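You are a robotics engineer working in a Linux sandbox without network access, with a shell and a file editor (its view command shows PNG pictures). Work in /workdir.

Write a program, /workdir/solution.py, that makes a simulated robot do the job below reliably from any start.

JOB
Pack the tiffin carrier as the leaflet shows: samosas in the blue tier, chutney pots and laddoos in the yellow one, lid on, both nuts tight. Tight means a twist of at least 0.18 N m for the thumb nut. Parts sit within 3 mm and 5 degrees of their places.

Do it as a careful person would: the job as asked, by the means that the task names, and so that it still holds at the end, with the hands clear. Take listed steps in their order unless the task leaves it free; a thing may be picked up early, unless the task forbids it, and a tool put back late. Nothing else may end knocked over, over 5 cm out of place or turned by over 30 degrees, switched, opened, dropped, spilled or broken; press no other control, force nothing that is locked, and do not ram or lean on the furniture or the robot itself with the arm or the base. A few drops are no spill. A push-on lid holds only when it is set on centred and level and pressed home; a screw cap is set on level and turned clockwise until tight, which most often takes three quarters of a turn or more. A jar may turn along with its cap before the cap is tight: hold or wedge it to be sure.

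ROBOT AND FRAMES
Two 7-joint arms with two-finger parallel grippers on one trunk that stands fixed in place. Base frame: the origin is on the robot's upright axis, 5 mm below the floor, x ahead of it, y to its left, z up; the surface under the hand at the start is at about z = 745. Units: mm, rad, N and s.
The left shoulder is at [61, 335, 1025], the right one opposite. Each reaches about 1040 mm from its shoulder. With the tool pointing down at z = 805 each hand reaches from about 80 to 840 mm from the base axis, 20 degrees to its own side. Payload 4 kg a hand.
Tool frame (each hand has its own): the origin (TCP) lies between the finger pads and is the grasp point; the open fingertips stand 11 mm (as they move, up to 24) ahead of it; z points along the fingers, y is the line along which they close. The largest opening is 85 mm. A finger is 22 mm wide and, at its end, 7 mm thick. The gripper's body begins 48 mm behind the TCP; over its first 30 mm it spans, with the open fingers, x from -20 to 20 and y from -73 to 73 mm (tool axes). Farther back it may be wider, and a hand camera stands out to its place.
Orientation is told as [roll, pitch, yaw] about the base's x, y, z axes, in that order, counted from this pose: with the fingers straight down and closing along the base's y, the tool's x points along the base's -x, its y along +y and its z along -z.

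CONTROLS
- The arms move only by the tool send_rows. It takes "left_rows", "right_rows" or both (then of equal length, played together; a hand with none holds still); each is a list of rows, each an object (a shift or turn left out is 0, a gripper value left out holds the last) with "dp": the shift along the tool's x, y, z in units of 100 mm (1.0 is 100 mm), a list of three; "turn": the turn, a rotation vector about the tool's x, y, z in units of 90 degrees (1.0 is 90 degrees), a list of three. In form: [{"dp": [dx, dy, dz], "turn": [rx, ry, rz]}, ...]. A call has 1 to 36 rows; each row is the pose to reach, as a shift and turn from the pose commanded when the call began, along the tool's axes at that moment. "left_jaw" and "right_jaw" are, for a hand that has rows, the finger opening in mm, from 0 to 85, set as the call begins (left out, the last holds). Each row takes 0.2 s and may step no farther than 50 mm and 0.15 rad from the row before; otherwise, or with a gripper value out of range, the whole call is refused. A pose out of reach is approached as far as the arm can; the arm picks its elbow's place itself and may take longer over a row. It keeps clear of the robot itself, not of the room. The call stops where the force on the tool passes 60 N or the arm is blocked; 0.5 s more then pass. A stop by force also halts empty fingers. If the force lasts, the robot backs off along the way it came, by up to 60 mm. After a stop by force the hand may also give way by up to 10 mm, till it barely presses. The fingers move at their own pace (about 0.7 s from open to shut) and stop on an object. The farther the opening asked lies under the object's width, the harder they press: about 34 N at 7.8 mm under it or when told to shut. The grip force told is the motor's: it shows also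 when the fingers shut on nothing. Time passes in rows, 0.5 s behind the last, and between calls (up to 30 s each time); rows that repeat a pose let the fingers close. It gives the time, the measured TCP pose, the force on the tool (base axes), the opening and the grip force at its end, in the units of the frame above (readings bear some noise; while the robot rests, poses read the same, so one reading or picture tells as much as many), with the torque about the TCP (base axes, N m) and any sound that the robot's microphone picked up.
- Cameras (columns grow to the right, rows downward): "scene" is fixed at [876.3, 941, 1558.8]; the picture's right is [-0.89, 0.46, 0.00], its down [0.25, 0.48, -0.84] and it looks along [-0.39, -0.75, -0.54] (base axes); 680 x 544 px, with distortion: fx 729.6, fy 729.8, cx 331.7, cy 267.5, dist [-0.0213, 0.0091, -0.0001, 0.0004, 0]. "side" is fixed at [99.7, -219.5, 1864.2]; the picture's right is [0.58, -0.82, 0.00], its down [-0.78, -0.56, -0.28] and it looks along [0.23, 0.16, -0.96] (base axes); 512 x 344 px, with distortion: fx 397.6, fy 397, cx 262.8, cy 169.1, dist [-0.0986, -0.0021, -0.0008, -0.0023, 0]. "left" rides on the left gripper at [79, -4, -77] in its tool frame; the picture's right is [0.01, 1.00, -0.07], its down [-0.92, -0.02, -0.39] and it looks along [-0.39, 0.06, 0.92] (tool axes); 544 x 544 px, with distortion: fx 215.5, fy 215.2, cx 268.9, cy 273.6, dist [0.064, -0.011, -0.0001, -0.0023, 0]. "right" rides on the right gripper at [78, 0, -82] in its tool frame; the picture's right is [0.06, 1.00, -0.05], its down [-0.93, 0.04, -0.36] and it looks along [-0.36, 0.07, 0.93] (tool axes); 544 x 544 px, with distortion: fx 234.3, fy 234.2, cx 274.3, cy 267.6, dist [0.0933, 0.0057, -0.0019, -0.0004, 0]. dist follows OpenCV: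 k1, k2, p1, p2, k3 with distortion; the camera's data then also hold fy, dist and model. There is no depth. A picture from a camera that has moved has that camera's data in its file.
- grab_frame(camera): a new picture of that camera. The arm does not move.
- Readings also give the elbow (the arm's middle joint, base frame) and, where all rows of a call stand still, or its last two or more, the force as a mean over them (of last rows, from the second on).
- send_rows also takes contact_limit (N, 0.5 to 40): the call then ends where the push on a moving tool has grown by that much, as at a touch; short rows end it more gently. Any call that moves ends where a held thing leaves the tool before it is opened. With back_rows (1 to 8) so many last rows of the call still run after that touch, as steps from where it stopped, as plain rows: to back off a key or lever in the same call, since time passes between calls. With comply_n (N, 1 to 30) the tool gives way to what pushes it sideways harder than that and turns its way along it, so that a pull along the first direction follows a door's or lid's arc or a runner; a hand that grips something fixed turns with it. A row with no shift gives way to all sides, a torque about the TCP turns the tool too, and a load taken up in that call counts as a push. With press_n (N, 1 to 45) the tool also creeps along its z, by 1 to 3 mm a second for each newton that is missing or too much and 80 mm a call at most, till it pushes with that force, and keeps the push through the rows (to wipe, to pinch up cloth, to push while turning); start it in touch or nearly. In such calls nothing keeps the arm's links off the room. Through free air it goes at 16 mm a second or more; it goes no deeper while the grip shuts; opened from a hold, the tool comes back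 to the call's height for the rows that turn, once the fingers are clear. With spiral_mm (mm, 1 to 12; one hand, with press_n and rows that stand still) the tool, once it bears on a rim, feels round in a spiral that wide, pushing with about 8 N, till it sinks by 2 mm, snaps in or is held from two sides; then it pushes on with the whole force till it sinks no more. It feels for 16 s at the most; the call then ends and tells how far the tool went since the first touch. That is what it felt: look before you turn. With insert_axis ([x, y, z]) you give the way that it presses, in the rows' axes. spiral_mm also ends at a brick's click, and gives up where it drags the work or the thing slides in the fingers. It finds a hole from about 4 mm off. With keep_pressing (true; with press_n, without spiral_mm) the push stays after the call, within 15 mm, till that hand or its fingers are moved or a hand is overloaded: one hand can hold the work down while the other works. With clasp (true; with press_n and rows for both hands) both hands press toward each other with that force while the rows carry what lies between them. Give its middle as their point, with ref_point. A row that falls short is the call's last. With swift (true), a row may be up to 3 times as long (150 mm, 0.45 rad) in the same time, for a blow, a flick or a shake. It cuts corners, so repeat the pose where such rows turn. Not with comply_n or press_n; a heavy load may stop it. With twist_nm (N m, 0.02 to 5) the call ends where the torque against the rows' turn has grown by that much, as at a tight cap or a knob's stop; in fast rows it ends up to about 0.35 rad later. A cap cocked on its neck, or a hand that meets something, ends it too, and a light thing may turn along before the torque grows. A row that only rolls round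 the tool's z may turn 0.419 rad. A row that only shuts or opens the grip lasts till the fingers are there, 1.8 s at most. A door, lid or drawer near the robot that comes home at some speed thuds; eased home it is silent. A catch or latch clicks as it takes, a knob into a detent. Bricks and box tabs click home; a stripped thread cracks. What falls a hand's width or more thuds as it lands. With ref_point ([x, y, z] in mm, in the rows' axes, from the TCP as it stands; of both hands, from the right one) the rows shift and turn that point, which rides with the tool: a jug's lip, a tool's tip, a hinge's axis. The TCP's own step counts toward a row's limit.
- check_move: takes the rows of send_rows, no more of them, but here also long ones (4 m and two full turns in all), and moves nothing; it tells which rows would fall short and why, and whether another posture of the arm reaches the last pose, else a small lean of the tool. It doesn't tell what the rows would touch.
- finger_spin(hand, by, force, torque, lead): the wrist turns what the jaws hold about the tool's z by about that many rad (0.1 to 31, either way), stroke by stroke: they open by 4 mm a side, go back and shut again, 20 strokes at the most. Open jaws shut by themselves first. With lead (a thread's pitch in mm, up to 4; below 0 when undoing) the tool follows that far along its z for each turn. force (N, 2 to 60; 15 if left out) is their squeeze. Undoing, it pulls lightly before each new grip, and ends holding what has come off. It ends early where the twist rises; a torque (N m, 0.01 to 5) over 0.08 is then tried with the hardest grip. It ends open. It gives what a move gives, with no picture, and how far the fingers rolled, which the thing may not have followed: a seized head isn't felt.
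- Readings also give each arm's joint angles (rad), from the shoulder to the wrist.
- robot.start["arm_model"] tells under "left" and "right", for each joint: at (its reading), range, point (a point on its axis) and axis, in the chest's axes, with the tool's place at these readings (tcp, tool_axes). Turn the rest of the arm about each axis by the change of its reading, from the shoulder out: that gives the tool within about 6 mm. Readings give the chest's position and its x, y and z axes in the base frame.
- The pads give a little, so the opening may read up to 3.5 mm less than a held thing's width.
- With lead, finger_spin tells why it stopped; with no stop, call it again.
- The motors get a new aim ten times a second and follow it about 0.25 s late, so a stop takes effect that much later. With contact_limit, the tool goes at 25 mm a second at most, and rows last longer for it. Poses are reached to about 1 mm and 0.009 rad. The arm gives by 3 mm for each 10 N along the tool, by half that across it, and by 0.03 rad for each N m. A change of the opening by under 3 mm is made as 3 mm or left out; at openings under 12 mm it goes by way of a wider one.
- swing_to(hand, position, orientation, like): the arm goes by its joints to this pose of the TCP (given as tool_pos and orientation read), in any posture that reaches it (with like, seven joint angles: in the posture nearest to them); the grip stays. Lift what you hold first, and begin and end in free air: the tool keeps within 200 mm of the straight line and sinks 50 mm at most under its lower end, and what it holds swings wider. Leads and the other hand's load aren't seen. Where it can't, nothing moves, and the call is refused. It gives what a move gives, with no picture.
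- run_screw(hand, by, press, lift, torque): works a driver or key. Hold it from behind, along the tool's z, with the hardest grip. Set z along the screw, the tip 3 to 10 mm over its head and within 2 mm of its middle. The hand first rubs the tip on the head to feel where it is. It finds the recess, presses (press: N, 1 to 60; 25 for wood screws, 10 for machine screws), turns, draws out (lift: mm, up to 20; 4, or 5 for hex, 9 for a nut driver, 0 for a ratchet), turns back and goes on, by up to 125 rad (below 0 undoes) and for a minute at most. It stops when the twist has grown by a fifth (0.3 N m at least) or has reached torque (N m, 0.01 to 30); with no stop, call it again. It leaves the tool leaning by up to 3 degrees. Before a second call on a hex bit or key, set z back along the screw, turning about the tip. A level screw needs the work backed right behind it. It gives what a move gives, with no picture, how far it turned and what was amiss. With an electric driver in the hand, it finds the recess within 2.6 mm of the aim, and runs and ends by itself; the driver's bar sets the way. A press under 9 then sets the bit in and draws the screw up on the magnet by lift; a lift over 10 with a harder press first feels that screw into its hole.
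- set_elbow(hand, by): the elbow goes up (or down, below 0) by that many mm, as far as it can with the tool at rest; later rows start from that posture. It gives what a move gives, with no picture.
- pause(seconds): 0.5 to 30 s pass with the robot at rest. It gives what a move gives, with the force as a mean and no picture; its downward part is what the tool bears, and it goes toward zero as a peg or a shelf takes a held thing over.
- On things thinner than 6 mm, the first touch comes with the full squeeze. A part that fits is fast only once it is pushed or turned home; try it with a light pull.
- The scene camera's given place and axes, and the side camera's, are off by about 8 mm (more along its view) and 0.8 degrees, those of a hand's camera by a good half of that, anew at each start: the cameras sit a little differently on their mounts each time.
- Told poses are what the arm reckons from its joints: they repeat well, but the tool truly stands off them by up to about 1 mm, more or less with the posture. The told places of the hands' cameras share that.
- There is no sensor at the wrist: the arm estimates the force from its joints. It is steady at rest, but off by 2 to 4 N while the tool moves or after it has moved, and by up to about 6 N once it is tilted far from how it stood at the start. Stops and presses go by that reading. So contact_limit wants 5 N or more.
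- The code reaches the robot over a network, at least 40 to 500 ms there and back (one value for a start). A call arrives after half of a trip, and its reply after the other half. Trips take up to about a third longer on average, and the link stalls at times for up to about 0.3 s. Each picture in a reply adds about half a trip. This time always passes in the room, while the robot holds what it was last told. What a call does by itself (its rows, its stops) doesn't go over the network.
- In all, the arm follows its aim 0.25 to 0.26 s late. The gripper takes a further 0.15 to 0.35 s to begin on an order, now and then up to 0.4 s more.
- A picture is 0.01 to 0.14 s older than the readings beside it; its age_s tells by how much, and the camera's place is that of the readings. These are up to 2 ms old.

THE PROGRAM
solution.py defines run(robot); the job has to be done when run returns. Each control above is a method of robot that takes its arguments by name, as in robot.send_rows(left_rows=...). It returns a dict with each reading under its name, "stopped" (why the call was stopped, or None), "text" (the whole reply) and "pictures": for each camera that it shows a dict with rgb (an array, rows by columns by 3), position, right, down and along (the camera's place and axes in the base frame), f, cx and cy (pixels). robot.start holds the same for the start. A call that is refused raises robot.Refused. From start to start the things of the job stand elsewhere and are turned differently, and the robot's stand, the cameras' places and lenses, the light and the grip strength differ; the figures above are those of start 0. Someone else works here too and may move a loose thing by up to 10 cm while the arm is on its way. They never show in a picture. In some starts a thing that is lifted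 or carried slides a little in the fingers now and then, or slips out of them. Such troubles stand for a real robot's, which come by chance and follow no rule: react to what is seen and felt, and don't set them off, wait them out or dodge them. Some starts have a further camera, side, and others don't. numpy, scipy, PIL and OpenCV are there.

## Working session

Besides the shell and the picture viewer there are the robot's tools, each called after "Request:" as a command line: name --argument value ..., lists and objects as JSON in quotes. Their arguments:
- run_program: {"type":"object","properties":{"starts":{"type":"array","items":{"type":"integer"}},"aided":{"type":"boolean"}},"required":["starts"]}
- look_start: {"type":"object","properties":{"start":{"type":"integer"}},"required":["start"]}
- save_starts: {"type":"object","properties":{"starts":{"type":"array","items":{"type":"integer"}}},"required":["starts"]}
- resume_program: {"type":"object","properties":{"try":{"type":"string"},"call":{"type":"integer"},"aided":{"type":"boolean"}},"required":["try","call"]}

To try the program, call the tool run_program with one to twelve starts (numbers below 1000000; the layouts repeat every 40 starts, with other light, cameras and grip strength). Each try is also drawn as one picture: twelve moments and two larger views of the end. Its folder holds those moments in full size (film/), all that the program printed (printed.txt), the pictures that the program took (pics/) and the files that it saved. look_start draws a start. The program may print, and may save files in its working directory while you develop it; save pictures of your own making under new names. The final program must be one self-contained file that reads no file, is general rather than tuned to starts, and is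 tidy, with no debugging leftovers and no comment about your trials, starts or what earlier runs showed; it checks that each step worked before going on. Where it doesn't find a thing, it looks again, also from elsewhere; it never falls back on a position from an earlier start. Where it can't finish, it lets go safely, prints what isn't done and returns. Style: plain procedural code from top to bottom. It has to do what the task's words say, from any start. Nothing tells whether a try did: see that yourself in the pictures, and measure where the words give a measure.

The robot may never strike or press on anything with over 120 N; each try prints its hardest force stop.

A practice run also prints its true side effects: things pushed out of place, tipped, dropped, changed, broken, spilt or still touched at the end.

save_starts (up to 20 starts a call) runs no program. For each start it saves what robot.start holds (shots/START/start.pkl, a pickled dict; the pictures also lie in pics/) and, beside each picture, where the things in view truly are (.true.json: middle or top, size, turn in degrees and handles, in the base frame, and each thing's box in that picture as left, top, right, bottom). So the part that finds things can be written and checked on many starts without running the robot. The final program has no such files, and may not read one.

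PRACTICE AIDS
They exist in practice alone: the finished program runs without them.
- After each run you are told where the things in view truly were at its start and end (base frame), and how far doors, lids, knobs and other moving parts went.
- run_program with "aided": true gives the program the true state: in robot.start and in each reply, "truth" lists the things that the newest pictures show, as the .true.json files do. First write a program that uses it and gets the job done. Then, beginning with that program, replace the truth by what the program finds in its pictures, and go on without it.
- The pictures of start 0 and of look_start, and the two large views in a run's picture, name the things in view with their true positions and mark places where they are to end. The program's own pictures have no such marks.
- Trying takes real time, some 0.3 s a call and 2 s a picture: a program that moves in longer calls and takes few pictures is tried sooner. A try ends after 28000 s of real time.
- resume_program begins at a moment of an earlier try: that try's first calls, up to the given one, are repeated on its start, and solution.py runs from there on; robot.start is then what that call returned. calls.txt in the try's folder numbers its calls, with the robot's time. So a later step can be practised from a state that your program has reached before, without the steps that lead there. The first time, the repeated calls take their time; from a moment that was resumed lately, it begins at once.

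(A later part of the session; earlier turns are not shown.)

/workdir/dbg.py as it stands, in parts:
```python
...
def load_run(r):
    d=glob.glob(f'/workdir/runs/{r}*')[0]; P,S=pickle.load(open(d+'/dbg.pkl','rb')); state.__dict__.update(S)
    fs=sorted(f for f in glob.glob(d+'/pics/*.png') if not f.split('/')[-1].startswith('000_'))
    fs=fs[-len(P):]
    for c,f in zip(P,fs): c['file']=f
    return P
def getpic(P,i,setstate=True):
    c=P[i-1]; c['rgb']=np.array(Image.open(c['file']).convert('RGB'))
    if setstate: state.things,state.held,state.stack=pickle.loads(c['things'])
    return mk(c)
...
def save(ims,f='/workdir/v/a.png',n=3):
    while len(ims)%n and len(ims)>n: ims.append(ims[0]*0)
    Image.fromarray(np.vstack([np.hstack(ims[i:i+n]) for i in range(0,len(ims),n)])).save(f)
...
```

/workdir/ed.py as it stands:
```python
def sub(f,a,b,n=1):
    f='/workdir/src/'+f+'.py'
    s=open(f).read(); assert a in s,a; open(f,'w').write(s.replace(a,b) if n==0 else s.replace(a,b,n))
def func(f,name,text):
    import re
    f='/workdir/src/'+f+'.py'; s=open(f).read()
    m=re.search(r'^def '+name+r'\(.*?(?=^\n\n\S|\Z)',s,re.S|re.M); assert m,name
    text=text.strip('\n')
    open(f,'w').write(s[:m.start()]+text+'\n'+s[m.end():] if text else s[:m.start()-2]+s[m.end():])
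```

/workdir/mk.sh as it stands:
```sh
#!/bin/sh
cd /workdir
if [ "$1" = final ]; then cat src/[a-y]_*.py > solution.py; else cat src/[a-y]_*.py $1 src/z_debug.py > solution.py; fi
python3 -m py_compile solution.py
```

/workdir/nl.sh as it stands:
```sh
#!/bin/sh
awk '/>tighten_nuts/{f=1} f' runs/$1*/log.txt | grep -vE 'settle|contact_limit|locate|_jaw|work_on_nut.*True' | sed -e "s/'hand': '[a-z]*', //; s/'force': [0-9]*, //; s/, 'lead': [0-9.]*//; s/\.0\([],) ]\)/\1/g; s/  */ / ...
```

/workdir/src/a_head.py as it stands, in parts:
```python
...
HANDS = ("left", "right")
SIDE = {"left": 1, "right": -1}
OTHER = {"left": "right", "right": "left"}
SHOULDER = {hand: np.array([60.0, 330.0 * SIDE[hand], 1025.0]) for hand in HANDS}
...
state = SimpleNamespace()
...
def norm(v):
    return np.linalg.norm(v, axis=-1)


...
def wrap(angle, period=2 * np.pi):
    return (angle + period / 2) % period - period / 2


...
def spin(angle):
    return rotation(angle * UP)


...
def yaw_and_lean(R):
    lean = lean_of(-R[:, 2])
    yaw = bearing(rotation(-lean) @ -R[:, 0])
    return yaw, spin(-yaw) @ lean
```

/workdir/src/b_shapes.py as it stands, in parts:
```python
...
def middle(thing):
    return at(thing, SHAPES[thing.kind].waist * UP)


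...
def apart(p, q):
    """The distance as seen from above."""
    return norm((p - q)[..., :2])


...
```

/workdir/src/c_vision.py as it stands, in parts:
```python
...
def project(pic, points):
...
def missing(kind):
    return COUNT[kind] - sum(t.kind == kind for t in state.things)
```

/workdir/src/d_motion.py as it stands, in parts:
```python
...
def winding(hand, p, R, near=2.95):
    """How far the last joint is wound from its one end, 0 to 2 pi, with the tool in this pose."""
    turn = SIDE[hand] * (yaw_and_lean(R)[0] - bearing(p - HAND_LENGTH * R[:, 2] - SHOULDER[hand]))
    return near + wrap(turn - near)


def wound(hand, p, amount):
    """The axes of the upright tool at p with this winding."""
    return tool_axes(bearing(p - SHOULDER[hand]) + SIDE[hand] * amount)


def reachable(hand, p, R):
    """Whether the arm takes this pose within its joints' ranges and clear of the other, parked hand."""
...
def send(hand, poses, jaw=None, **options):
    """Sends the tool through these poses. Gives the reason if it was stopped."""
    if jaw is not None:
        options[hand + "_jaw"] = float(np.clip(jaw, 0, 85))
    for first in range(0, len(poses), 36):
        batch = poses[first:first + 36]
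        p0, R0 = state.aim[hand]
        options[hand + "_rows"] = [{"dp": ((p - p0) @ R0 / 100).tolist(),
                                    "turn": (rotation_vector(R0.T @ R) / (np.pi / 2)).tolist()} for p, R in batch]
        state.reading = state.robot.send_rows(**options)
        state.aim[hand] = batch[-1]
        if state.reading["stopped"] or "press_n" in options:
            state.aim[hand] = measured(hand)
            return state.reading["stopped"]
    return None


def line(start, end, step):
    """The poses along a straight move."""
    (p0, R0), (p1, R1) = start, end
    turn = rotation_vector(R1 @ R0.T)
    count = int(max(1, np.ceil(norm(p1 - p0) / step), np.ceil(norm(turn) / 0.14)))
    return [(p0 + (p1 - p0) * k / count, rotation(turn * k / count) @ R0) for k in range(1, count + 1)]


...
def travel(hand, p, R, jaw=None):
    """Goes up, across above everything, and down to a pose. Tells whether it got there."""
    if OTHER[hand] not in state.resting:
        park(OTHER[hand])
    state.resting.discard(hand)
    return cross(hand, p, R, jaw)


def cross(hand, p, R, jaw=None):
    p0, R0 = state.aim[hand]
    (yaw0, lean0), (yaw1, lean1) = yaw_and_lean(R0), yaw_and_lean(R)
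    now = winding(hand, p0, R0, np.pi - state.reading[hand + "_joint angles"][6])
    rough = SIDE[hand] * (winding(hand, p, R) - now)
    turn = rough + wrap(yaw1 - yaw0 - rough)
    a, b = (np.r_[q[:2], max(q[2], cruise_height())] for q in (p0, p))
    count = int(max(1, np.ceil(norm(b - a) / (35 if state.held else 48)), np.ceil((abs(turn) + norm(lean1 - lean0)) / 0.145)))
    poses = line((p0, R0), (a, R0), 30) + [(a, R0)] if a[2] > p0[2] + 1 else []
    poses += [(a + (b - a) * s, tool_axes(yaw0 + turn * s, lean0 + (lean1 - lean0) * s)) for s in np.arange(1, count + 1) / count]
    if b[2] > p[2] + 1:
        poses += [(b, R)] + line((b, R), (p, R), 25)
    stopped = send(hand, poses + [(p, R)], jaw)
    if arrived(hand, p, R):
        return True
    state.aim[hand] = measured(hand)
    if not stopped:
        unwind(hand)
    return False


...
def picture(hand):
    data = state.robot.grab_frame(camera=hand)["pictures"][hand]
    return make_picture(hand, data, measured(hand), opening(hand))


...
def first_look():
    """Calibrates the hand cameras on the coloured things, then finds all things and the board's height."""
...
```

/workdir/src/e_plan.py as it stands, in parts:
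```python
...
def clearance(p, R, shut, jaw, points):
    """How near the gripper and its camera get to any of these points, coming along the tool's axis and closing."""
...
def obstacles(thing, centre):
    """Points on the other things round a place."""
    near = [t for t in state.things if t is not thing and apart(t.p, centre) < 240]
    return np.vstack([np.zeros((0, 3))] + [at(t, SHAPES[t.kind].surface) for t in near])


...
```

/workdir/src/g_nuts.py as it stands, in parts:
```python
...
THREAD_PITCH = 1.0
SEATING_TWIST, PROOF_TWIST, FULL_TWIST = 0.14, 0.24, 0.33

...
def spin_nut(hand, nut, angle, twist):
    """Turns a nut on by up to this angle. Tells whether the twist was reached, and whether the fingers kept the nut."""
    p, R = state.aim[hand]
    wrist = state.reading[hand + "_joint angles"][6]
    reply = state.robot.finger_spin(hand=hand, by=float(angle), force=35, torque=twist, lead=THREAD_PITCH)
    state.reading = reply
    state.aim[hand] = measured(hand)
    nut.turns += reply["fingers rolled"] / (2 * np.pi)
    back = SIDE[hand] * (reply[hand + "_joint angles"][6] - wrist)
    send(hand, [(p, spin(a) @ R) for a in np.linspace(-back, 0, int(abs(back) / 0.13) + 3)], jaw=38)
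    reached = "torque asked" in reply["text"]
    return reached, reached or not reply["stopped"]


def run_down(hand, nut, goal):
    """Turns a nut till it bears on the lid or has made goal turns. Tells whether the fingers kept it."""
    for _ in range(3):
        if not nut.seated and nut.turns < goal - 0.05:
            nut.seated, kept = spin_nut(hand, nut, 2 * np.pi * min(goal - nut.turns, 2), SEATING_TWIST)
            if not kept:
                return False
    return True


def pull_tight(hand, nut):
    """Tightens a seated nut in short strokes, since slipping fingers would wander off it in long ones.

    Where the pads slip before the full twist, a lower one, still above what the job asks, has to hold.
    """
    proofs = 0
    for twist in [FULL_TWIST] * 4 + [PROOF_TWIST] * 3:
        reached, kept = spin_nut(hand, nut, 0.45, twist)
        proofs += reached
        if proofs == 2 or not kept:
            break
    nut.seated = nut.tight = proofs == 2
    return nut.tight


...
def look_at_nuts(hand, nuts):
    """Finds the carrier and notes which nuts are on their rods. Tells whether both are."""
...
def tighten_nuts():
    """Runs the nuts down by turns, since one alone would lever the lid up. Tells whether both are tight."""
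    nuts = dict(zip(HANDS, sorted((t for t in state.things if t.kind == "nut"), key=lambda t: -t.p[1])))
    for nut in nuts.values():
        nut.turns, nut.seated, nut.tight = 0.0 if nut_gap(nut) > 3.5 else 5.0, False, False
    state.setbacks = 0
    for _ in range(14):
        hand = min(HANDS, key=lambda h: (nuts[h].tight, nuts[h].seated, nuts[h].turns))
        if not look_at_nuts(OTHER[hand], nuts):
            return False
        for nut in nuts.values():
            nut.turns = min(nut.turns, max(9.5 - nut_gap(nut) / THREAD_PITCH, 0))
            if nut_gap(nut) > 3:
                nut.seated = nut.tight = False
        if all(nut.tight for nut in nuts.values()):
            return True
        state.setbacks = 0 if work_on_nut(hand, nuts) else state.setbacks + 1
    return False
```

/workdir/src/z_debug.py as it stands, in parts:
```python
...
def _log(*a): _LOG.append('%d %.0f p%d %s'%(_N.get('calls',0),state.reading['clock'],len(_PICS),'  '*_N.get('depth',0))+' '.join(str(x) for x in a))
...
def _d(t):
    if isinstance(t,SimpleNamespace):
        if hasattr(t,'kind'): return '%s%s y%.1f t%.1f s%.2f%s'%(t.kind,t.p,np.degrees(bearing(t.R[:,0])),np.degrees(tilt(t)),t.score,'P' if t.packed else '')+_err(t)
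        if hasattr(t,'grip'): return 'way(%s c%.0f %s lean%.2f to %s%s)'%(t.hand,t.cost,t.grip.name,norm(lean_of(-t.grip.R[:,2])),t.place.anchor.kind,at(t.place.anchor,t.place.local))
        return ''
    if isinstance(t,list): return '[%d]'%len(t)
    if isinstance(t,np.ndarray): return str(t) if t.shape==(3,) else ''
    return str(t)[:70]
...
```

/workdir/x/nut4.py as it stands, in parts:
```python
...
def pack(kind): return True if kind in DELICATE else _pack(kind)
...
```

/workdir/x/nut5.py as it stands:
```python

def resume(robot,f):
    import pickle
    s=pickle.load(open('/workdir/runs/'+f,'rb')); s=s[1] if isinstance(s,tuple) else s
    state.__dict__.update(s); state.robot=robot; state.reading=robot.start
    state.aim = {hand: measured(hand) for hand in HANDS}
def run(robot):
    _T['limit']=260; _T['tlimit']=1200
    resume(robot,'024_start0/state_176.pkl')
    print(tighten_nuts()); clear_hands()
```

Request:
resume_program --try "024_start0" --call 176 --aided true

```text
start 0: the program ran to its end; ended at 379 s after 18 calls; force stops 0; side effects: tiffin nut is still touched; picture: runs/025_start0/film.png
truly, at the start (base frame, mm): tiffin frame middle [513.0, -122.0, 806.0], turned -82.0 degrees; blue tier middle [537.0, -426.0, 772.0], turned -41.0 degrees; yellow tier middle [366.0, -422.0, 772.0], turned 84.0 degrees; samosa middle [333.0, 4.0, 763.0], turned -77.0 degrees; samosa middle [344.0, -71.0, 763.0], turned -90.0 degrees; samosa middle [323.0, 114.0, 763.0], turned -137.0 degrees; samosa middle [339.0, -248.0, 763.0], turned -57.0 degrees; chutney pot middle [416.0, 216.0, 768.0], turned 120.0 degrees; laddoo middle [334.0, 292.0, 760.0], turned -80.0 degrees; chutney pot middle [316.0, 178.0, 768.0],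 turned -73.0 degrees; laddoo middle [611.0, -20.0, 768.0], turned 145.0 degrees; tiffin lid middle [548.0, 97.0, 772.0], turned -47.0 degrees; thumb nut middle [411.0, -9.0, 760.0], turned 142.0 degrees; thumb nut middle [371.0, -181.0, 760.0], turned -52.0 degrees; grey pastry board middle [461.0, -151.0, 749.0], turned -89.0 degrees; tiffin carrier leaflet middle [795.0, -168.0, 889.0], turned -90.0 degrees
truly, at the end (base frame, mm): tiffin frame middle [513.0, -122.0, 806.0], turned -83.0 degrees; blue tier middle [513.0, -122.0, 780.0], turned -83.0 degrees; yellow tier middle [512.0, -122.0, 820.0], turned 97.0 degrees; samosa middle [333.0, 4.0, 763.0], turned -77.0 degrees; samosa middle [344.0, -71.0, 763.0], turned -90.0 degrees; samosa middle [323.0, 114.0, 763.0], turned -137.0 degrees; samosa middle [339.0, -248.0, 763.0], turned -57.0 degrees; chutney pot middle [416.0, 216.0, 768.0], turned 120.0 degrees; laddoo middle [334.0, 292.0, 760.0], turned -80.0 degrees; chutney pot middle [316.0, 178.0, 768.0], turned -73.0 degrees; laddoo middle [611.0, -20.0, 768.0], turned 145.0 degrees; tiffin lid middle [513.0, -122.0, 859.0], turned -83.0 degrees; thumb nut middle [524.0, -207.0, 857.0], turned 98.0 degrees; thumb nut middle [502.0, -37.0, 855.0], turned 133.0 degrees; grey pastry board middle [461.0, -151.0, 749.0], turned -89.0 degrees; tiffin carrier leaflet middle [795.0, -168.0, 889.0], turned -90.0 degrees
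^^^^
  File "solution.py", line 599, in send
    state.reading = state.robot.send_rows(**options)
                    ~~~~~~~~~~~~~~~~~~~~~^^^^^^^^^^^
  File "solution.py", line 1697, in f
    r=getattr(s.r,n)(**k); _N['calls']=_N.get('calls',0)+1
           ~~~~~~~~~~~~^^
Refused: row 1 steps farther than a row can; nothing moved

cpu 0 {'settle': 2}
```

```bash
cd /workdir; cut -c1-220 runs/025_start0/log.txt | head -30
```

```text
0 290 p0 >tighten_nuts
4 293 p2       locate lid[ 512.6 -121.8  838.1] y97.2 t0.0 s0.68P E[-0.4  0.2 -1.4  0.2  0. ] [2] = True 
4 293 p2     locate_carrier [2] = True frame[ 512.6 -121.5  751.1] y97.6 t0.0 s0.81P E[-0.4  0.5 -2.1  0.6  0. ]
4 293 p2     locate nut[502.3 -36.7 849.1] y-179.9 t0.0 s0.95P E[ 0.3  0.3 -0.9  0.   0. ] [2] = True 
4 293 p2     locate nut[ 524.4 -206.8  850. ] y-45.0 t0.0 s0.90P E[ 0.4  0.2 -0.   0.   0. ] [2] = True 
4 293 p2   look_at_nuts right {'left': namespace(kind='nut', p=array([502.3, -36.7, 849.1]), R=array = True gaps[5.4 6.3] turns[0. 0.] TRUE [513.0, -122.0] y-83.0 nuts[(857.0, 215.0), (857.0, 181.0)] [[800.0, 840.0], [83
7 300 p2       settle right [ 526.6 -224.5  892.6]  = None e[-0.4 -0.1 -0. ] [-2.7 -2.2 -1.6]
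8 300 p2       . r {'contact_limit': 6} [525.5, -214.0, 871.7] F [0.9, -0.2, 0.1] T -0.02  w 39.9 0.1 
9 305 p2     take_nut right nut[ 524.4 -206.8  850. ] y-45.0 t0.0 s0.90P E[ 0.4  0.2 -0.   0.   0. ]  = True 25.2 19.1
14 314 p2       settle left [502.7 -36.6 896.7]  = None e[-0.2  0.2  0.2] [-2.6 -3.3  2.3]
15 314 p2       . l {'contact_limit': 6} [502.7, -36.5, 873.0] F [1.0, -0.1, 2.3] T 0.16  w 40.5 0.1 
16 319 p2     take_nut left nut[502.3 -36.7 849.1] y-179.9 t0.0 s0.95P E[ 0.3  0.3 -0.9  0.   0. ]  = True 25.2 19.7
17 319 p2       . l {'hand': 'left', 'by': 12.6, 'force': 35, 'torque': 0.14, 'lead': 1.0} [502.9, -36.6, 871.1] F [0.4, -0.3, 1.7] T 0.02 j0.70 w 38.1 0.1 fingers rolled: 12.566 strokes: 6
Traceback (most recent call last):
  File "solution.py", line 1711, in run
    try: _run(_Robot(robot))
         ~~~~^^^^^^^^^^^^^^^
  File "solution.py", line 1619, in run
    print(tighten_nuts()); clear_hands()
          ~~~~~~~~~~~~^^
  File "solution.py", line 1653, in g
    try: r=f(*a,**k)
           ~^^^^^^^^
  File "solution.py", line 1556, in tighten_nuts
    state.setbacks = 0 if work_on_nut(hand, nuts) else state.setbacks + 1
                          ~~~~~~~~~~~^^^^^^^^^^^^
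  File "solution.py", line 1653, in g
    try: r=f(*a,**k)
           ~^^^^^^^^
  File "solution.py", line 1519, in work_on_nut
```

```bash
cd /workdir && python3 - <<'E'
from ed import *
sub('d_motion','''    now = winding(hand, p0, R0, np.pi - state.reading[hand + "_joint angles"][6])
    rough = SIDE[hand] * (winding(hand, p, R) - now)
    turn = rough + wrap(yaw1 - yaw0 - rough)
''','''    turn = wrist_turn(hand, p, R)
''')
sub('d_motion',"(yaw0, lean0), (yaw1, lean1) = ","(yaw0, lean0), (_, lean1) = ")
sub('d_motion','''def cross(hand, p, R, jaw=None):
''','''def wrist_turn(hand, p, R):
    """The turn about the vertical that takes the tool to a pose without passing the last joint's ends."""
    p0, R0 = state.aim[hand]
    now = winding(hand, p0, R0, np.pi - state.reading[hand + "_joint angles"][6])
    rough = SIDE[hand] * (winding(hand, p, R) - now)
    return rough + wrap(yaw_and_lean(R)[0] - yaw_and_lean(R0)[0] - rough)


def cross(hand, p, R, jaw=None):
    """Like travel, but leaves the other hand where it is."""
''')
sub('d_motion',"/ 0.145)","/ 0.14)")
sub('d_motion',"np.ceil(norm(turn) / 0.14)","np.ceil(norm(turn) / 0.145)")
sub('d_motion','''    for first in range(0, len(poses), 36):
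''','''    poses = [pose for start, end in zip([state.aim[hand]] + poses, poses) for pose in line(start, end, 49)]
    for first in range(0, len(poses), 36):
''')
sub('g_nuts','''    wrist = state.reading[hand + "_joint angles"][6]
''','')
sub('g_nuts','''    back = SIDE[hand] * (reply[hand + "_joint angles"][6] - wrist)
    send(hand, [(p, spin(a) @ R) for a in np.linspace(-back, 0, int(abs(back) / 0.13) + 3)], jaw=38)
''','''    back = wrist_turn(hand, p, R)
    send(hand, [(p, spin(a) @ R) for a in np.linspace(-back, 0, int(abs(back) / 0.14) + 2)], jaw=38)
''')
E
./mk.sh x/nut5.py
```

```text
(no output)
```

Request:
resume_program --try "024_start0" --call 176 --aided true

```text
start 0: the program ran to its end; ended at 904 s after 131 calls; force stops 0; side effects: none; picture: runs/026_start0/film.png
truly, at the start (base frame, mm): tiffin frame middle [513.0, -122.0, 806.0], turned -82.0 degrees; blue tier middle [537.0, -426.0, 772.0], turned -41.0 degrees; yellow tier middle [366.0, -422.0, 772.0], turned 84.0 degrees; samosa middle [333.0, 4.0, 763.0], turned -77.0 degrees; samosa middle [344.0, -71.0, 763.0], turned -90.0 degrees; samosa middle [323.0, 114.0, 763.0], turned -137.0 degrees; samosa middle [339.0, -248.0, 763.0], turned -57.0 degrees; chutney pot middle [416.0, 216.0, 768.0], turned 120.0 degrees; laddoo middle [334.0, 292.0, 760.0], turned -80.0 degrees; chutney pot middle [316.0, 178.0, 768.0], turned -73.0 degrees; laddoo middle [611.0, -20.0, 768.0], turned 145.0 degrees; tiffin lid middle [548.0, 97.0, 772.0], turned -47.0 degrees; thumb nut middle [411.0, -9.0, 760.0], turned 142.0 degrees; thumb nut middle [371.0, -181.0, 760.0], turned -52.0 degrees; grey pastry board middle [461.0, -151.0, 749.0], turned -89.0 degrees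; tiffin carrier leaflet middle [795.0, -168.0, 889.0], turned -90.0 degrees
truly, at the end (base frame, mm): tiffin frame middle [512.0, -122.0, 806.0], turned -84.0 degrees; blue tier middle [512.0, -122.0, 780.0], turned -84.0 degrees; yellow tier middle [511.0, -122.0, 820.0], turned 96.0 degrees; samosa middle [333.0, 4.0, 763.0], turned -77.0 degrees; samosa middle [344.0, -71.0, 763.0], turned -90.0 degrees; samosa middle [323.0, 114.0, 763.0], turned -137.0 degrees; samosa middle [339.0, -248.0, 763.0], turned -57.0 degrees; chutney pot middle [416.0, 216.0, 768.0], turned 120.0 degrees; laddoo middle [334.0, 292.0, 760.0], turned -80.0 degrees; chutney pot middle [316.0, 178.0, 768.0], turned -73.0 degrees; laddoo middle [611.0, -20.0, 768.0], turned 145.0 degrees; tiffin lid middle [511.0, -122.0, 859.0], turned -84.0 degrees; thumb nut middle [521.0, -207.0, 852.0], turned 42.0 degrees; thumb nut middle [503.0, -36.0, 852.0], turned 89.0 degrees; grey pastry board middle [461.0, -151.0, 749.0], turned -89.0 degrees
True
cpu 2 {'settle': 8}
```

```bash
cd /workdir && ./nl.sh 026 170
```

```text
0 >tighten_nuts
4 look gaps[5. 5.9] turns[0. 0.] TRUE [513, -122] y-83 nuts[(857, 215), (857, 181)] [[800, 840], [839, 878]]
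10 take_nut right E[ 0.4 -0. -0.6 0. 0. ] = True 25.2 18.9
14 take_nut left E[ 0.3 0.8 -1.4 0. 0. ] = True 25.2 19.2
15 . l {'by': 12.6, 'torque': 0.14} [502.4, -36.9, 870.3] F [0.4, -0.1, 0] T 0.11 j0.70 w 38.1 0.1 r 12.566 s 6
17     [513, -122] y-83 nuts[(855, 218), (857, 181)] [[800, 840], [839, 878]] j0.70
18 . l {'by': 12.6, 'torque': 0.14} [502.3, -36.3, 870.3] F [-0.1, 0.1, 0.9] T -0.15 j0.64 w 37.5 0.1 r 12.566 s 6
20     [513, -122] y-83 nuts[(853, 222), (857, 181)] [[800, 840], [839, 878]] j0.64
21 . l {'by': 6.3, 'torque': 0.14} [503, -36.4, 870.6] F [-1.7, -0.9, -0.4] T 0.14 j0.63 w 37.5 0.1 r 6.283 s 4
23     [513, -122] y-83 nuts[(852, 223), (857, 181)] [[800, 840], [839, 878]] j0.62
32 look gaps[0.7 6.2] turns[5. 0.] TRUE [513, -122] y-83 nuts[(852, 223), (857, 181)] [[800, 840], [839, 878]]
36 take_nut left E[-0.2 0.1 -0.2 0. 0. ] = True 24.9 19.8
40 take_nut right E[0.2 0.2 0.2 0. 0. ] = True 25.2 19.6
41 . r {'by': 12.6, 'torque': 0.14} [523.4, -206.9, 873.1] F [2.5, -1.1, 0.7] T 0.1 j-1.37 w 38.1 0.1 r 12.566 s 5
43     [513, -122] y-83 nuts[(852, 223), (855, 181)] [[800, 840], [839, 878]] j1.24
44 . r {'by': 12.6, 'torque': 0.14} [524.3, -206.9, 872.4] F [1.8, -1.7, -0.5] T -0.06 j-1.43 w 38.1 0.1 r 12.566 s 5
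46     [513, -122] y-83 nuts[(852, 223), (853, 181)] [[800, 840], [839, 878]] j1.19
47 . r {'by': 11.9, 'torque': 0.14} [523.2, -206.6, 872.7] F [2.2, -0.9, 0] T -0.11 j-1.40 w 38.4 0.2 r 7.086 s 4 REACHED
49     [513, -122] y-83 nuts[(852, 223), (852, 126)] [[800, 840], [839, 878]] j1.19
59 look gaps[1.1 1.3] turns[5. 5.1] TRUE [513, -122] y-83 nuts[(852, 223), (852, 126)] [[800, 840], [839, 878]]
63 take_nut right E[0.3 0.2 0.2 0. 0. ] = True 25.2 19.5
67 take_nut left E[-0.1 0.4 -0.1 0. 0. ] = True 24.9 19.6
68 . l {'by': 12.6, 'torque': 0.14} [503.2, -36.9, 873.1] F [1.3, -1, 2.4] T 0.01 j1.00 w 38.1 0 r 0.035 s 2 REACHED
70     [513, -122] y-83 nuts[(852, 209), (852, 126)] [[800, 840], [839, 878]] j0.78
71 . l {'by': 0.45, 'torque': 0.33} [503.3, -36.7, 873] F [0.1, -1.9, 1.3] T 0.06 j1.11 w 38.7 0 r 0.454 s 1
73     [513, -122] y-83 nuts[(852, 197), (852, 126)] [[800, 840], [839, 878]] j0.73
74 . l {'by': 0.45, 'torque': 0.33} [503.7, -36.2, 872.2] F [-0.5, -0.5, 0.7] T 0.05 j1.08 w 38.1 0.1 r 0.454 s 1
76     [513, -122] y-84 nuts[(852, 175), (852, 127)] [[800, 840], [839, 878]] j0.69
77 . l {'by': 0.45, 'torque': 0.33} [503.2, -36.8, 873.2] F [1.1, -0.3, 0.7] T 0.11 j1.18 w 38.4 0 r 0.454 s 2
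79     [513, -122] y-84 nuts[(852, 174), (852, 128)] [[800, 840], [839, 878]] j0.67
80 . l {'by': 0.45, 'torque': 0.33} [502.9, -36.2, 872.9] F [-0.3, -1.3, 1.3] T 0.05 j1.03 w 38.1 0.1 r 0.454 s 1
82     [513, -122] y-84 nuts[(852, 173), (852, 128)] [[800, 840], [839, 878]] j0.64
83 . l {'by': 0.45, 'torque': 0.24} [503.5, -36.7, 872.7] F [-0.4, -2.3, 1.4] T 0.04 j1.01 w 38.1 0.1 r 0.262 s 2 REACHED
85     [513, -122] y-84 nuts[(852, 173), (852, 128)] [[800, 840], [839, 878]] j0.64
86 . l {'by': 0.45, 'torque': 0.24} [503.6, -36.6, 872.7] F [-0.6, -0.1, -0.2] T 0.06 j1.01 w 38.1 0.1 r 0.244 s 2 REACHED
88     [513, -122] y-84 nuts[(852, 173), (852, 128)] [[800, 840], [839, 878]] j0.64
97 look gaps[0.9 1.7] turns[5.4 5.1] TRUE [513, -122] y-83 nuts[(852, 172), (852, 127)] [[800, 840], [839, 878]]
101 take_nut left E[ 0.2 -0. 0.2 0. 0. ] = True 25.2 19.5
106 take_nut right E[-0.3 0.4 1. 0. 0. ] = True 25.2 19.9
107 . r {'by': 0.45, 'torque': 0.33} [522.2, -206.9, 874.4] F [2, 0.5, 0.5] T 0.05 j0.94 w 38.4 0.2 r 0.454 s 2
109     [512, -122] y-84 nuts[(852, 173), (852, 127)] [[800, 840], [839, 878]] j1.32
110 . r {'by': 0.45, 'torque': 0.33} [521.8, -207.5, 874.4] F [1.9, 0.8, 0.5] T 0.06 j0.90 w 38.4 0 r 0.454 s 1
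112     [512, -122] y-84 nuts[(852, 173), (852, 126)] [[800, 840], [839, 878]] j1.29
113 . r {'by': 0.45, 'torque': 0.33} [521.8, -206.2, 874.2] F [0.7, -1, 0.6] T -0.17 j1.07 w 38.1 0 r 0.157 s 2 REACHED
115     [512, -122] y-84 nuts[(852, 173), (852, 126)] [[800, 840], [839, 878]] j1.28
116 . r {'by': 0.45, 'torque': 0.33} [521.4, -207.1, 874.2] F [0.9, -0.9, 0.1] T 0.02 j1.07 w 38.1 0 r 0.157 s 2 REACHED
118     [512, -122] y-84 nuts[(852, 173), (852, 126)] [[800, 840], [839, 878]] j1.28
127 look gaps[1. 1.1] turns[5.4 5.3] TRUE [512, -122] y-84 nuts[(852, 173), (852, 126)] [[800, 840], [839, 878]]
127 tighten_nuts = True 
```

```bash
cd /workdir && python3 - <<'E'
from ed import *
sub('g_nuts',"SEATING_TWIST, PROOF_TWIST, FULL_TWIST = 0.14, 0.24, 0.33","SEATING_TWIST = 0.14\nTIGHTENING_TWISTS = (0.33, 0.33, 0.33, 0.33, 0.25, 0.25, 0.21, 0.21)")
sub('g_nuts',"for twist in [FULL_TWIST] * 4 + [PROOF_TWIST] * 3:","for twist in TIGHTENING_TWISTS:")
sub('g_nuts',"""        if not look_at_nuts(OTHER[hand], nuts):
""","""        if state.setbacks > 4 or not look_at_nuts(OTHER[hand], nuts):
""")
sub('h_run',"""    for _ in range(3):
        if pack("nut") and tighten_nuts():
            to_do.clear()
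            return
""","""    for _ in range(3):
        if not all(t.packed for t in state.things) or missing("nut"):
            if pack("nut") and tighten_nuts():
                to_do.clear()
""")
E
cat lie.py dbg.py; ls runs | grep -E "start(2|6|42|46)$"; ls shots
```

```text
import sys
sys.path.insert(0,'.')
from dbg import *
PROFILE=[(0,0),(10, 0), (14.9, 4.4), (17.6, 13.6), (16, 22), (9, 29.3), (1, 30.8)]
def facets(profile):
    pts,nrm=[],[]
    for a,b in zip(np.array(profile[:-1],float),np.array(profile[1:],float)):
        n=np.array([b[1]-a[1],a[0]-b[0]])/norm(b-a)
        for s in (0.1,0.3,0.5,0.7,0.9):
            q=a+s*(b-a); k=int(4+q[0]*norm(b-a)/5)
            pts.append(lathe([q],sides=k)); nrm.append(lathe([n],sides=k))
    return np.vstack(pts),np.vstack(nrm)
F=facets(PROFILE)
def misfit(t,pics,F=F):
    pts,nrm=at(t,F[0]),F[1]@t.R.T; tot=[]
    for pic in pics:
        ray=pic.position-pts
        seen=((nrm*ray).sum(1)>0.25*norm(ray))&(norm(np.cross(pts-middle(t),ray))<14.5*norm(ray))&in_view(pic,pts)
        if seen.sum()<40: continue
        v=sample(pic.image,project(pic,pts[seen])[None],cv2.INTER_LINEAR)[0]
        n=nrm[seen]; A=np.c_[n,n*n,n*np.roll(n,1,1)]
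        r=v-A@np.linalg.lstsq(A,v,rcond=None)[0]
        tot.append(np.log(r.var(0).sum()/v.var(0).sum()))
    return np.mean(tot)
TILTS=(0,41,74,101,139,170)
def lie(t,pics):
    out=[]
    for a in np.radians(TILTS):
        G=[]
        for b in np.linspace(0,2*np.pi,int(1+40*np.sin(a)),endpoint=False):
            g=make_thing('laddoo',t.p,rotation(a*heading(b))); g.p+=middle(t)-middle(g); G.append(g)
        g=min(G,key=lambda g:misfit(g,pics)); fit([g],pics,(2,1.5,1)); out.append((misfit(g,pics),g))
    return out
if __name__=='__main__':
  for r in sys.argv[1:]:
    P=load_run(r); allp=[getpic(P,i,False) for i in range(1,19)]
    things=pickle.loads(P[min(18,len(P)-1)]['things'])[0] if len(P)>18 else state.things
    state.things=things; state.held=None
    for t in things:
        if t.kind!='laddoo': continue
        q=min([q for c in P[:18] for q in c['truth'] if q['name']=='laddoo'],key=lambda q:apart(np.array(q['centre']),t.p))
        o=lie(t,nearest_pictures(t,allp)[:4])
        print(r,q['tilt'],'%.1f'%(t.p[2]-state.board),np.array([m for m,g in o]),TILTS[np.argmin([m for m,g in o])])
from dev import *
import dev
from PIL import Image
def load_run(r):
    d=glob.glob(f'/workdir/runs/{r}*')[0]; P,S=pickle.load(open(d+'/dbg.pkl','rb')); state.__dict__.update(S)
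    fs=sorted(f for f in glob.glob(d+'/pics/*.png') if not f.split('/')[-1].startswith('000_'))
    fs=fs[-len(P):]
    for c,f in zip(P,fs): c['file']=f
    return P
def getpic(P,i,setstate=True):
    c=P[i-1]; c['rgb']=np.array(Image.open(c['file']).convert('RGB'))
    if setstate: state.things,state.held,state.stack=pickle.loads(c['things'])
    return mk(c)
def true_things(c):
    out=[]
    for q in c['truth']:
        k=NAMES.get(q['name'])
        if k:
            p=np.array([*q['centre'][:2],q['foot_top_z'][0]],float); y=np.radians(q['yaw'])
            if k=='samosa': y+=np.pi/2; p-=5.65*state.scale*heading(y)
            out.append(make_thing(k,p,spin(y)))
    return out
def save(ims,f='/workdir/v/a.png',n=3):
    while len(ims)%n and len(ims)>n: ims.append(ims[0]*0)
    Image.fromarray(np.vstack([np.hstack(ims[i:i+n]) for i in range(0,len(ims),n)])).save(f)
np.set_printoptions(precision=2,suppress=True,linewidth=200)
011_start2
012_start6
024_start2
0
1
10
11
12
13
14
15
16
17
18
19
2
3
4
5
6
7
8
9
```

```bash
cd /workdir && cat > x/lad1.py <<'E'

def views_round(thing):
    """Close, slanting pictures of a thing from all round, as far as there is room for the hand."""
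    hand = min(HANDS, key=lambda h: abs(apart(thing.p, SHOULDER[h]) - 420))
    points = obstacles(thing, thing.p)
    pics = []
    for amount in np.linspace(0.4, 5.5, 6):
        R = wound(hand, thing.p, amount)
        places = [middle(thing) - R @ [ahead, 0, height] for height in (55, 80, 110, 150) for ahead in (-50, 0)]
        places = [p for p in places if reachable(hand, p, R) and clearance(p, R, 70, 70, points) > 8]
        if places and travel(hand, places[0], R, 70):
            pics.append(picture(hand))
    return pics

def do_job(to_do):
    first_look()
    for t in state.things:
        if t.kind=='laddoo':
            a=len(_PICS); views_round(t); _log('VIEWS',_d(t),a,len(_PICS)); t.views=(a,len(_PICS))
E
./mk.sh x/lad1.py
```

```text
(no output)
```

Request:
run_program --starts '[2,6,42,46]' --aided true

```text
start 2: the program ran to its end; ended at 161 s after 69 calls; force stops 0; side effects: none; picture: runs/027_start2/film.png
truly, at the start (base frame, mm): tiffin frame middle [555.0, -103.0, 794.0], turned -95.0 degrees; blue tier middle [599.0, 239.0, 761.0], turned -109.0 degrees; yellow tier middle [584.0, -441.0, 761.0], turned 33.0 degrees; samosa middle [415.0, 59.0, 752.0], turned 168.0 degrees; samosa middle [430.0, -44.0, 752.0], turned -15.0 degrees; samosa middle [388.0, -141.0, 752.0], turned 13.0 degrees; samosa middle [405.0, -240.0, 752.0], turned -170.0 degrees; chutney pot middle [525.0, 65.0, 757.0], turned -158.0 degrees; laddoo middle [596.0, 58.0, 757.0], turned -153.0 degrees; chutney pot middle [392.0, 243.0, 757.0], turned -88.0 degrees; laddoo middle [449.0, 317.0, 750.0], turned -165.0 degrees; tiffin lid middle [360.0, -409.0, 761.0], turned -111.0 degrees; thumb nut middle [374.0, 120.0, 748.0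], turned 138.0 degrees; thumb nut middle [629.0, -166.0, 748.0], turned 99.0 degrees; grey pastry board middle [479.0, -118.0, 737.0], turned -91.0 degrees
truly, at the end (base frame, mm): tiffin frame middle [555.0, -103.0, 794.0], turned -95.0 degrees; blue tier middle [599.0, 239.0, 761.0], turned -109.0 degrees; yellow tier middle [584.0, -441.0, 761.0], turned 33.0 degrees; samosa middle [415.0, 59.0, 752.0], turned 168.0 degrees; samosa middle [430.0, -44.0, 752.0], turned -15.0 degrees; samosa middle [388.0, -141.0, 752.0], turned 13.0 degrees; samosa middle [405.0, -240.0, 752.0], turned -170.0 degrees; chutney pot middle [525.0, 65.0, 757.0], turned -158.0 degrees; laddoo middle [596.0, 58.0, 757.0], turned -153.0 degrees; chutney pot middle [392.0, 243.0, 757.0], turned -88.0 degrees; laddoo middle [449.0, 317.0, 750.0], turned -165.0 degrees; tiffin lid middle [360.0, -409.0, 761.0], turned -111.0 degrees; thumb nut middle [374.0, 120.0, 748.0], turned 138.0 degrees; thumb nut middle [629.0, -166.0, 748.0], turned 99.0 degrees; grey pastry board middle [479.0, -118.0, 737.0], turned -91.0 degrees
Not done: the blue tier on the frame; the samosas in the blue tier; the yellow tier on the blue one; the chutney pots in the yellow tier; the laddoos in the yellow tier; the lid on; both nuts tight
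cpu 24 {}

start 6: the program ran to its end; ended at 174 s after 70 calls; force stops 0; side effects: none; picture: runs/027_start6/film.png
truly, at the start (base frame, mm): tiffin frame middle [538.0, 45.0, 804.0], turned -79.0 degrees; blue tier middle [419.0, -238.0, 771.0], turned 46.0 degrees; yellow tier middle [624.0, -209.0, 771.0], turned -77.0 degrees; samosa middle [374.0, 159.0, 762.0], turned 55.0 degrees; samosa middle [307.0, 188.0, 762.0], turned 95.0 degrees; samosa middle [359.0, -60.0, 762.0], turned -143.0 degrees; samosa middle [335.0, 108.0, 762.0], turned -100.0 degrees; chutney pot middle [413.0, 427.0, 764.0], turned -54.0 degrees; laddoo middle [279.0, 442.0, 760.0], turned -29.0 degrees; chutney pot middle [365.0, 295.0, 767.0], turned -23.0 degrees; laddoo middle [405.0, 257.0, 767.0], turned 3.0 degrees; tiffin lid middle [524.0, 300.0, 771.0], turned 98.0 degrees; thumb nut middle [320.0, 2.0, 758.0], turned -133.0 degrees; thumb nut middle [616.0, 187.0, 758.0], turned -42.0 degrees; grey pastry board middle [475.0, 27.0, 748.0], turned -82.0 degrees
truly, at the end (base frame, mm): tiffin frame middle [538.0, 45.0, 804.0], turned -79.0 degrees; blue tier middle [419.0, -238.0, 771.0], turned 46.0 degrees; yellow tier middle [624.0, -209.0, 771.0], turned -77.0 degrees; samosa middle [374.0, 159.0, 762.0], turned 55.0 degrees; samosa middle [307.0, 188.0, 762.0], turned 95.0 degrees; samosa middle [359.0, -60.0, 762.0], turned -143.0 degrees; samosa middle [335.0, 108.0, 762.0], turned -100.0 degrees; chutney pot middle [413.0, 427.0, 764.0], turned -54.0 degrees; laddoo middle [279.0, 442.0, 760.0], turned -29.0 degrees; chutney pot middle [365.0, 295.0, 767.0], turned -23.0 degrees; laddoo middle [405.0, 257.0, 767.0], turned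 3.0 degrees; tiffin lid middle [524.0, 300.0, 771.0], turned 98.0 degrees; thumb nut middle [320.0, 2.0, 758.0], turned -133.0 degrees; thumb nut middle [616.0, 187.0, 758.0], turned -42.0 degrees
Not done: the blue tier on the frame; the samosas in the blue tier; the yellow tier on the blue one; the chutney pots in the yellow tier; the laddoos in the yellow tier; the lid on; both nuts tight
cpu 23 {}

start 42: the program ran to its end; ended at 188 s after 69 calls; force stops 0; side effects: none; picture: runs/027_start42/film.png
truly, at the start (base frame, mm): tiffin frame middle [555.0, -103.0, 794.0], turned -95.0 degrees; blue tier middle [599.0, 239.0, 761.0], turned -109.0 degrees; yellow tier middle [584.0, -441.0, 761.0], turned 33.0 degrees; samosa middle [415.0, 59.0, 752.0], turned 168.0 degrees; samosa middle [430.0, -44.0, 752.0], turned -15.0 degrees; samosa middle [388.0, -141.0, 752.0], turned 13.0 degrees; samosa middle [405.0, -240.0, 752.0], turned -170.0 degrees; chutney pot middle [525.0, 65.0, 757.0], turned -158.0 degrees; laddoo middle [596.0, 58.0, 757.0], turned -153.0 degrees; chutney pot middle [392.0, 243.0, 757.0], turned -88.0 degrees; laddoo middle [439.0, 311.0, 750.0], turned -175.0 degrees; tiffin lid middle [360.0, -409.0, 761.0], turned -111.0 degrees; thumb nut middle [374.0, 120.0, 748.0], turned 138.0 degrees; thumb nut middle [629.0, -166.0, 748.0], turned 99.0 degrees; grey pastry board middle [479.0, -118.0, 737.0], turned -91.0 degrees; tiffin carrier leaflet middle [838.0, 6.0, 861.0], turned -93.0 degrees
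truly, at the end (base frame, mm): tiffin frame middle [555.0, -103.0, 794.0], turned -95.0 degrees; blue tier middle [599.0, 239.0, 761.0], turned -109.0 degrees; yellow tier middle [584.0, -441.0, 761.0], turned 33.0 degrees; samosa middle [415.0, 59.0, 752.0], turned 168.0 degrees; samosa middle [430.0, -44.0, 752.0], turned -15.0 degrees; samosa middle [388.0, -141.0, 752.0], turned 13.0 degrees; samosa middle [405.0, -240.0, 752.0], turned -170.0 degrees; chutney pot middle [525.0, 65.0, 757.0], turned -158.0 degrees; laddoo middle [596.0, 58.0, 757.0], turned -153.0 degrees; chutney pot middle [392.0, 243.0, 757.0], turned -88.0 degrees; laddoo middle [439.0, 311.0, 750.0], turned -175.0 degrees; tiffin lid middle [360.0, -409.0, 761.0], turned -111.0 degrees; thumb nut middle [374.0, 120.0, 748.0], turned 138.0 degrees; thumb nut middle [629.0, -166.0, 748.0], turned 99.0 degrees; grey pastry board middle [479.0, -118.0, 737.0], turned -91.0 degrees
Not done: the blue tier on the frame; the samosas in the blue tier; the yellow tier on the blue one; the chutney pots in the yellow tier; the laddoos in the yellow tier; the lid on; both nuts tight
cpu 20 {}

start 46: the program ran to its end; ended at 177 s after 70 calls; force stops 0; side effects: none; picture: runs/027_start46/film.png
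truly, at the start (base frame, mm): tiffin frame middle [538.0, 45.0, 804.0], turned -79.0 degrees; blue tier middle [419.0, -238.0, 771.0], turned 46.0 degrees; yellow tier middle [624.0, -209.0, 771.0], turned -77.0 degrees; samosa middle [374.0, 159.0, 762.0], turned 55.0 degrees; samosa middle [307.0, 188.0, 762.0], turned 95.0 degrees; samosa middle [359.0, -60.0, 762.0], turned -143.0 degrees; samosa middle [335.0, 108.0, 762.0], turned -100.0 degrees; chutney pot middle [413.0, 425.0, 764.0], turned -54.0 degrees; laddoo middle [279.0, 442.0, 760.0], turned -29.0 degrees; chutney pot middle [365.0, 295.0, 767.0], turned -23.0 degrees; laddoo middle [405.0, 257.0, 767.0], turned 3.0 degrees; tiffin lid middle [524.0, 300.0, 771.0], turned 98.0 degrees; thumb nut middle [320.0, 2.0, 758.0], turned -133.0 degrees; thumb nut middle [616.0, 187.0, 758.0], turned -42.0 degrees; grey pastry board middle [475.0, 27.0, 748.0], turned -82.0 degrees; tiffin carrier leaflet middle [811.0, 156.0, 881.0], turned -96.0 degrees
truly, at the end (base frame, mm): tiffin frame middle [538.0, 45.0, 804.0], turned -79.0 degrees; blue tier middle [419.0, -238.0, 771.0], turned 46.0 degrees; yellow tier middle [624.0, -209.0, 771.0], turned -77.0 degrees; samosa middle [374.0, 159.0, 762.0], turned 55.0 degrees; samosa middle [307.0, 188.0, 762.0], turned 95.0 degrees; samosa middle [359.0, -60.0, 762.0], turned -143.0 degrees; samosa middle [335.0, 108.0, 762.0], turned -100.0 degrees; chutney pot middle [413.0, 425.0, 764.0], turned -54.0 degrees; laddoo middle [279.0, 442.0, 760.0], turned -29.0 degrees; chutney pot middle [365.0, 295.0, 767.0], turned -23.0 degrees; laddoo middle [405.0, 257.0, 767.0], turned 3.0 degrees; tiffin lid middle [524.0, 300.0, 771.0], turned 98.0 degrees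; thumb nut middle [320.0, 2.0, 758.0], turned -133.0 degrees; thumb nut middle [616.0, 187.0, 758.0], turned -42.0 degrees
Not done: the blue tier on the frame; the samosas in the blue tier; the yellow tier on the blue one; the chutney pots in the yellow tier; the laddoos in the yellow tier; the lid on; both nuts tight
cpu 20 {}
```

```bash
cd /workdir && grep -h "VIEWS\|SHORT" runs/027*/log.txt | cut -c1-200; cat > t4.py <<'E'
from dbg import *
ims=[]
for r in ('027_start2','027_start6','027_start42','027_start46'):
    P=load_run(r)
    for t in [t for t in state.things if t.kind=='laddoo']:
        row=[]
        for i in range(t.views[0]+1,t.views[1]+1):
            pic=getpic(P,i,False); u,v=project(pic,middle(t)); 
            row.append(cv2.resize(cv2.getRectSubPix(P[i-1]['rgb'],(64,64),(float(u),float(v))),(160,160),interpolation=cv2.INTER_CUBIC))
        q=min([q for q in P[i-1]['truth'] if q['name']=='laddoo'],key=lambda q:apart(np.array(q['centre']),t.p)); print(r,q)
        ims+=row+[row[0]*0]*(6-len(row))
save(ims,n=6)
E
python3 t4.py
```

```text
51 113 p24 VIEWS laddoo[596.8  58.5 741. ] y0.0 t0.0 s0.94 E[ 0.8  0.5 -0.5  0.   0. ] 18 24
64 147 p30 VIEWS laddoo[449.9 315.7 737.2] y-0.0 t0.0 s0.90 E[  0.9  -1.3   2.6   0.  140. ] 24 30
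51 132 p24 VIEWS laddoo[596.9  58.7 741.6] y-0.0 t0.0 s0.93 E[0.9 0.7 0.1 0.  0. ] 18 24
64 172 p30 VIEWS laddoo[439.5 310.1 736. ] y0.0 t0.0 s0.82 E[  0.5  -0.9   1.5   0.  103. ] 24 30
52 126 p24 VIEWS laddoo[405.8 257.1 751. ] y-0.0 t0.0 s0.88 E[ 0.8  0.1 -0.5  0.   0. ] 18 24
65 162 p30 VIEWS laddoo[279.7 441.  746.1] y0.0 t0.0 s0.73 E[  0.7  -1.    1.6   0.  139. ] 24 30
52 124 p24 VIEWS laddoo[405.8 256.4 750.6] y0.0 t0.0 s0.88 E[ 0.8 -0.6 -1.   0.   0. ] 18 24
65 158 p30 VIEWS laddoo[279.3 440.1 746.6] y0.0 t0.0 s0.69 E[  0.3  -1.9   2.    0.  139. ] 24 30
027_start2 {'name': 'laddoo', 'centre': [596.0, 58.0, 757.0], 'size': [36.0, 36.0, 31.0], 'yaw': -153.0, 'tilt': 0, 'foot_top_z': [741.0, 772.0]}
027_start2 {'name': 'laddoo', 'centre': [449.0, 317.0, 750.0], 'size': [36.0, 36.0, 31.0], 'yaw': -165.0, 'tilt': 140, 'foot_top_z': [724.0, 776.0]}
027_start6 {'name': 'laddoo', 'centre': [405.0, 257.0, 767.0], 'size': [36.0, 36.0, 31.0], 'yaw': 3.0, 'tilt': 0, 'foot_top_z': [751.0, 782.0]}
027_start6 {'name': 'laddoo', 'centre': [279.0, 442.0, 760.0], 'size': [36.0, 36.0, 31.0], 'yaw': -29.0, 'tilt': 139, 'foot_top_z': [731.0, 788.0]}
027_start42 {'name': 'laddoo', 'centre': [596.0, 58.0, 757.0], 'size': [36.0, 36.0, 31.0], 'yaw': -153.0, 'tilt': 0, 'foot_top_z': [741.0, 772.0]}
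027_start42 {'name': 'laddoo', 'centre': [439.0, 311.0, 750.0], 'size': [36.0, 36.0, 31.0], 'yaw': -175.0, 'tilt': 103, 'foot_top_z': [725.0, 775.0]}
027_start46 {'name': 'laddoo', 'centre': [405.0, 257.0, 767.0], 'size': [36.0, 36.0, 31.0], 'yaw': 3.0, 'tilt': 0, 'foot_top_z': [751.0, 782.0]}
027_start46 {'name': 'laddoo', 'centre': [279.0, 442.0, 760.0], 'size': [36.0, 36.0, 31.0], 'yaw': -29.0, 'tilt': 139, 'foot_top_z': [731.0, 788.0]}
```

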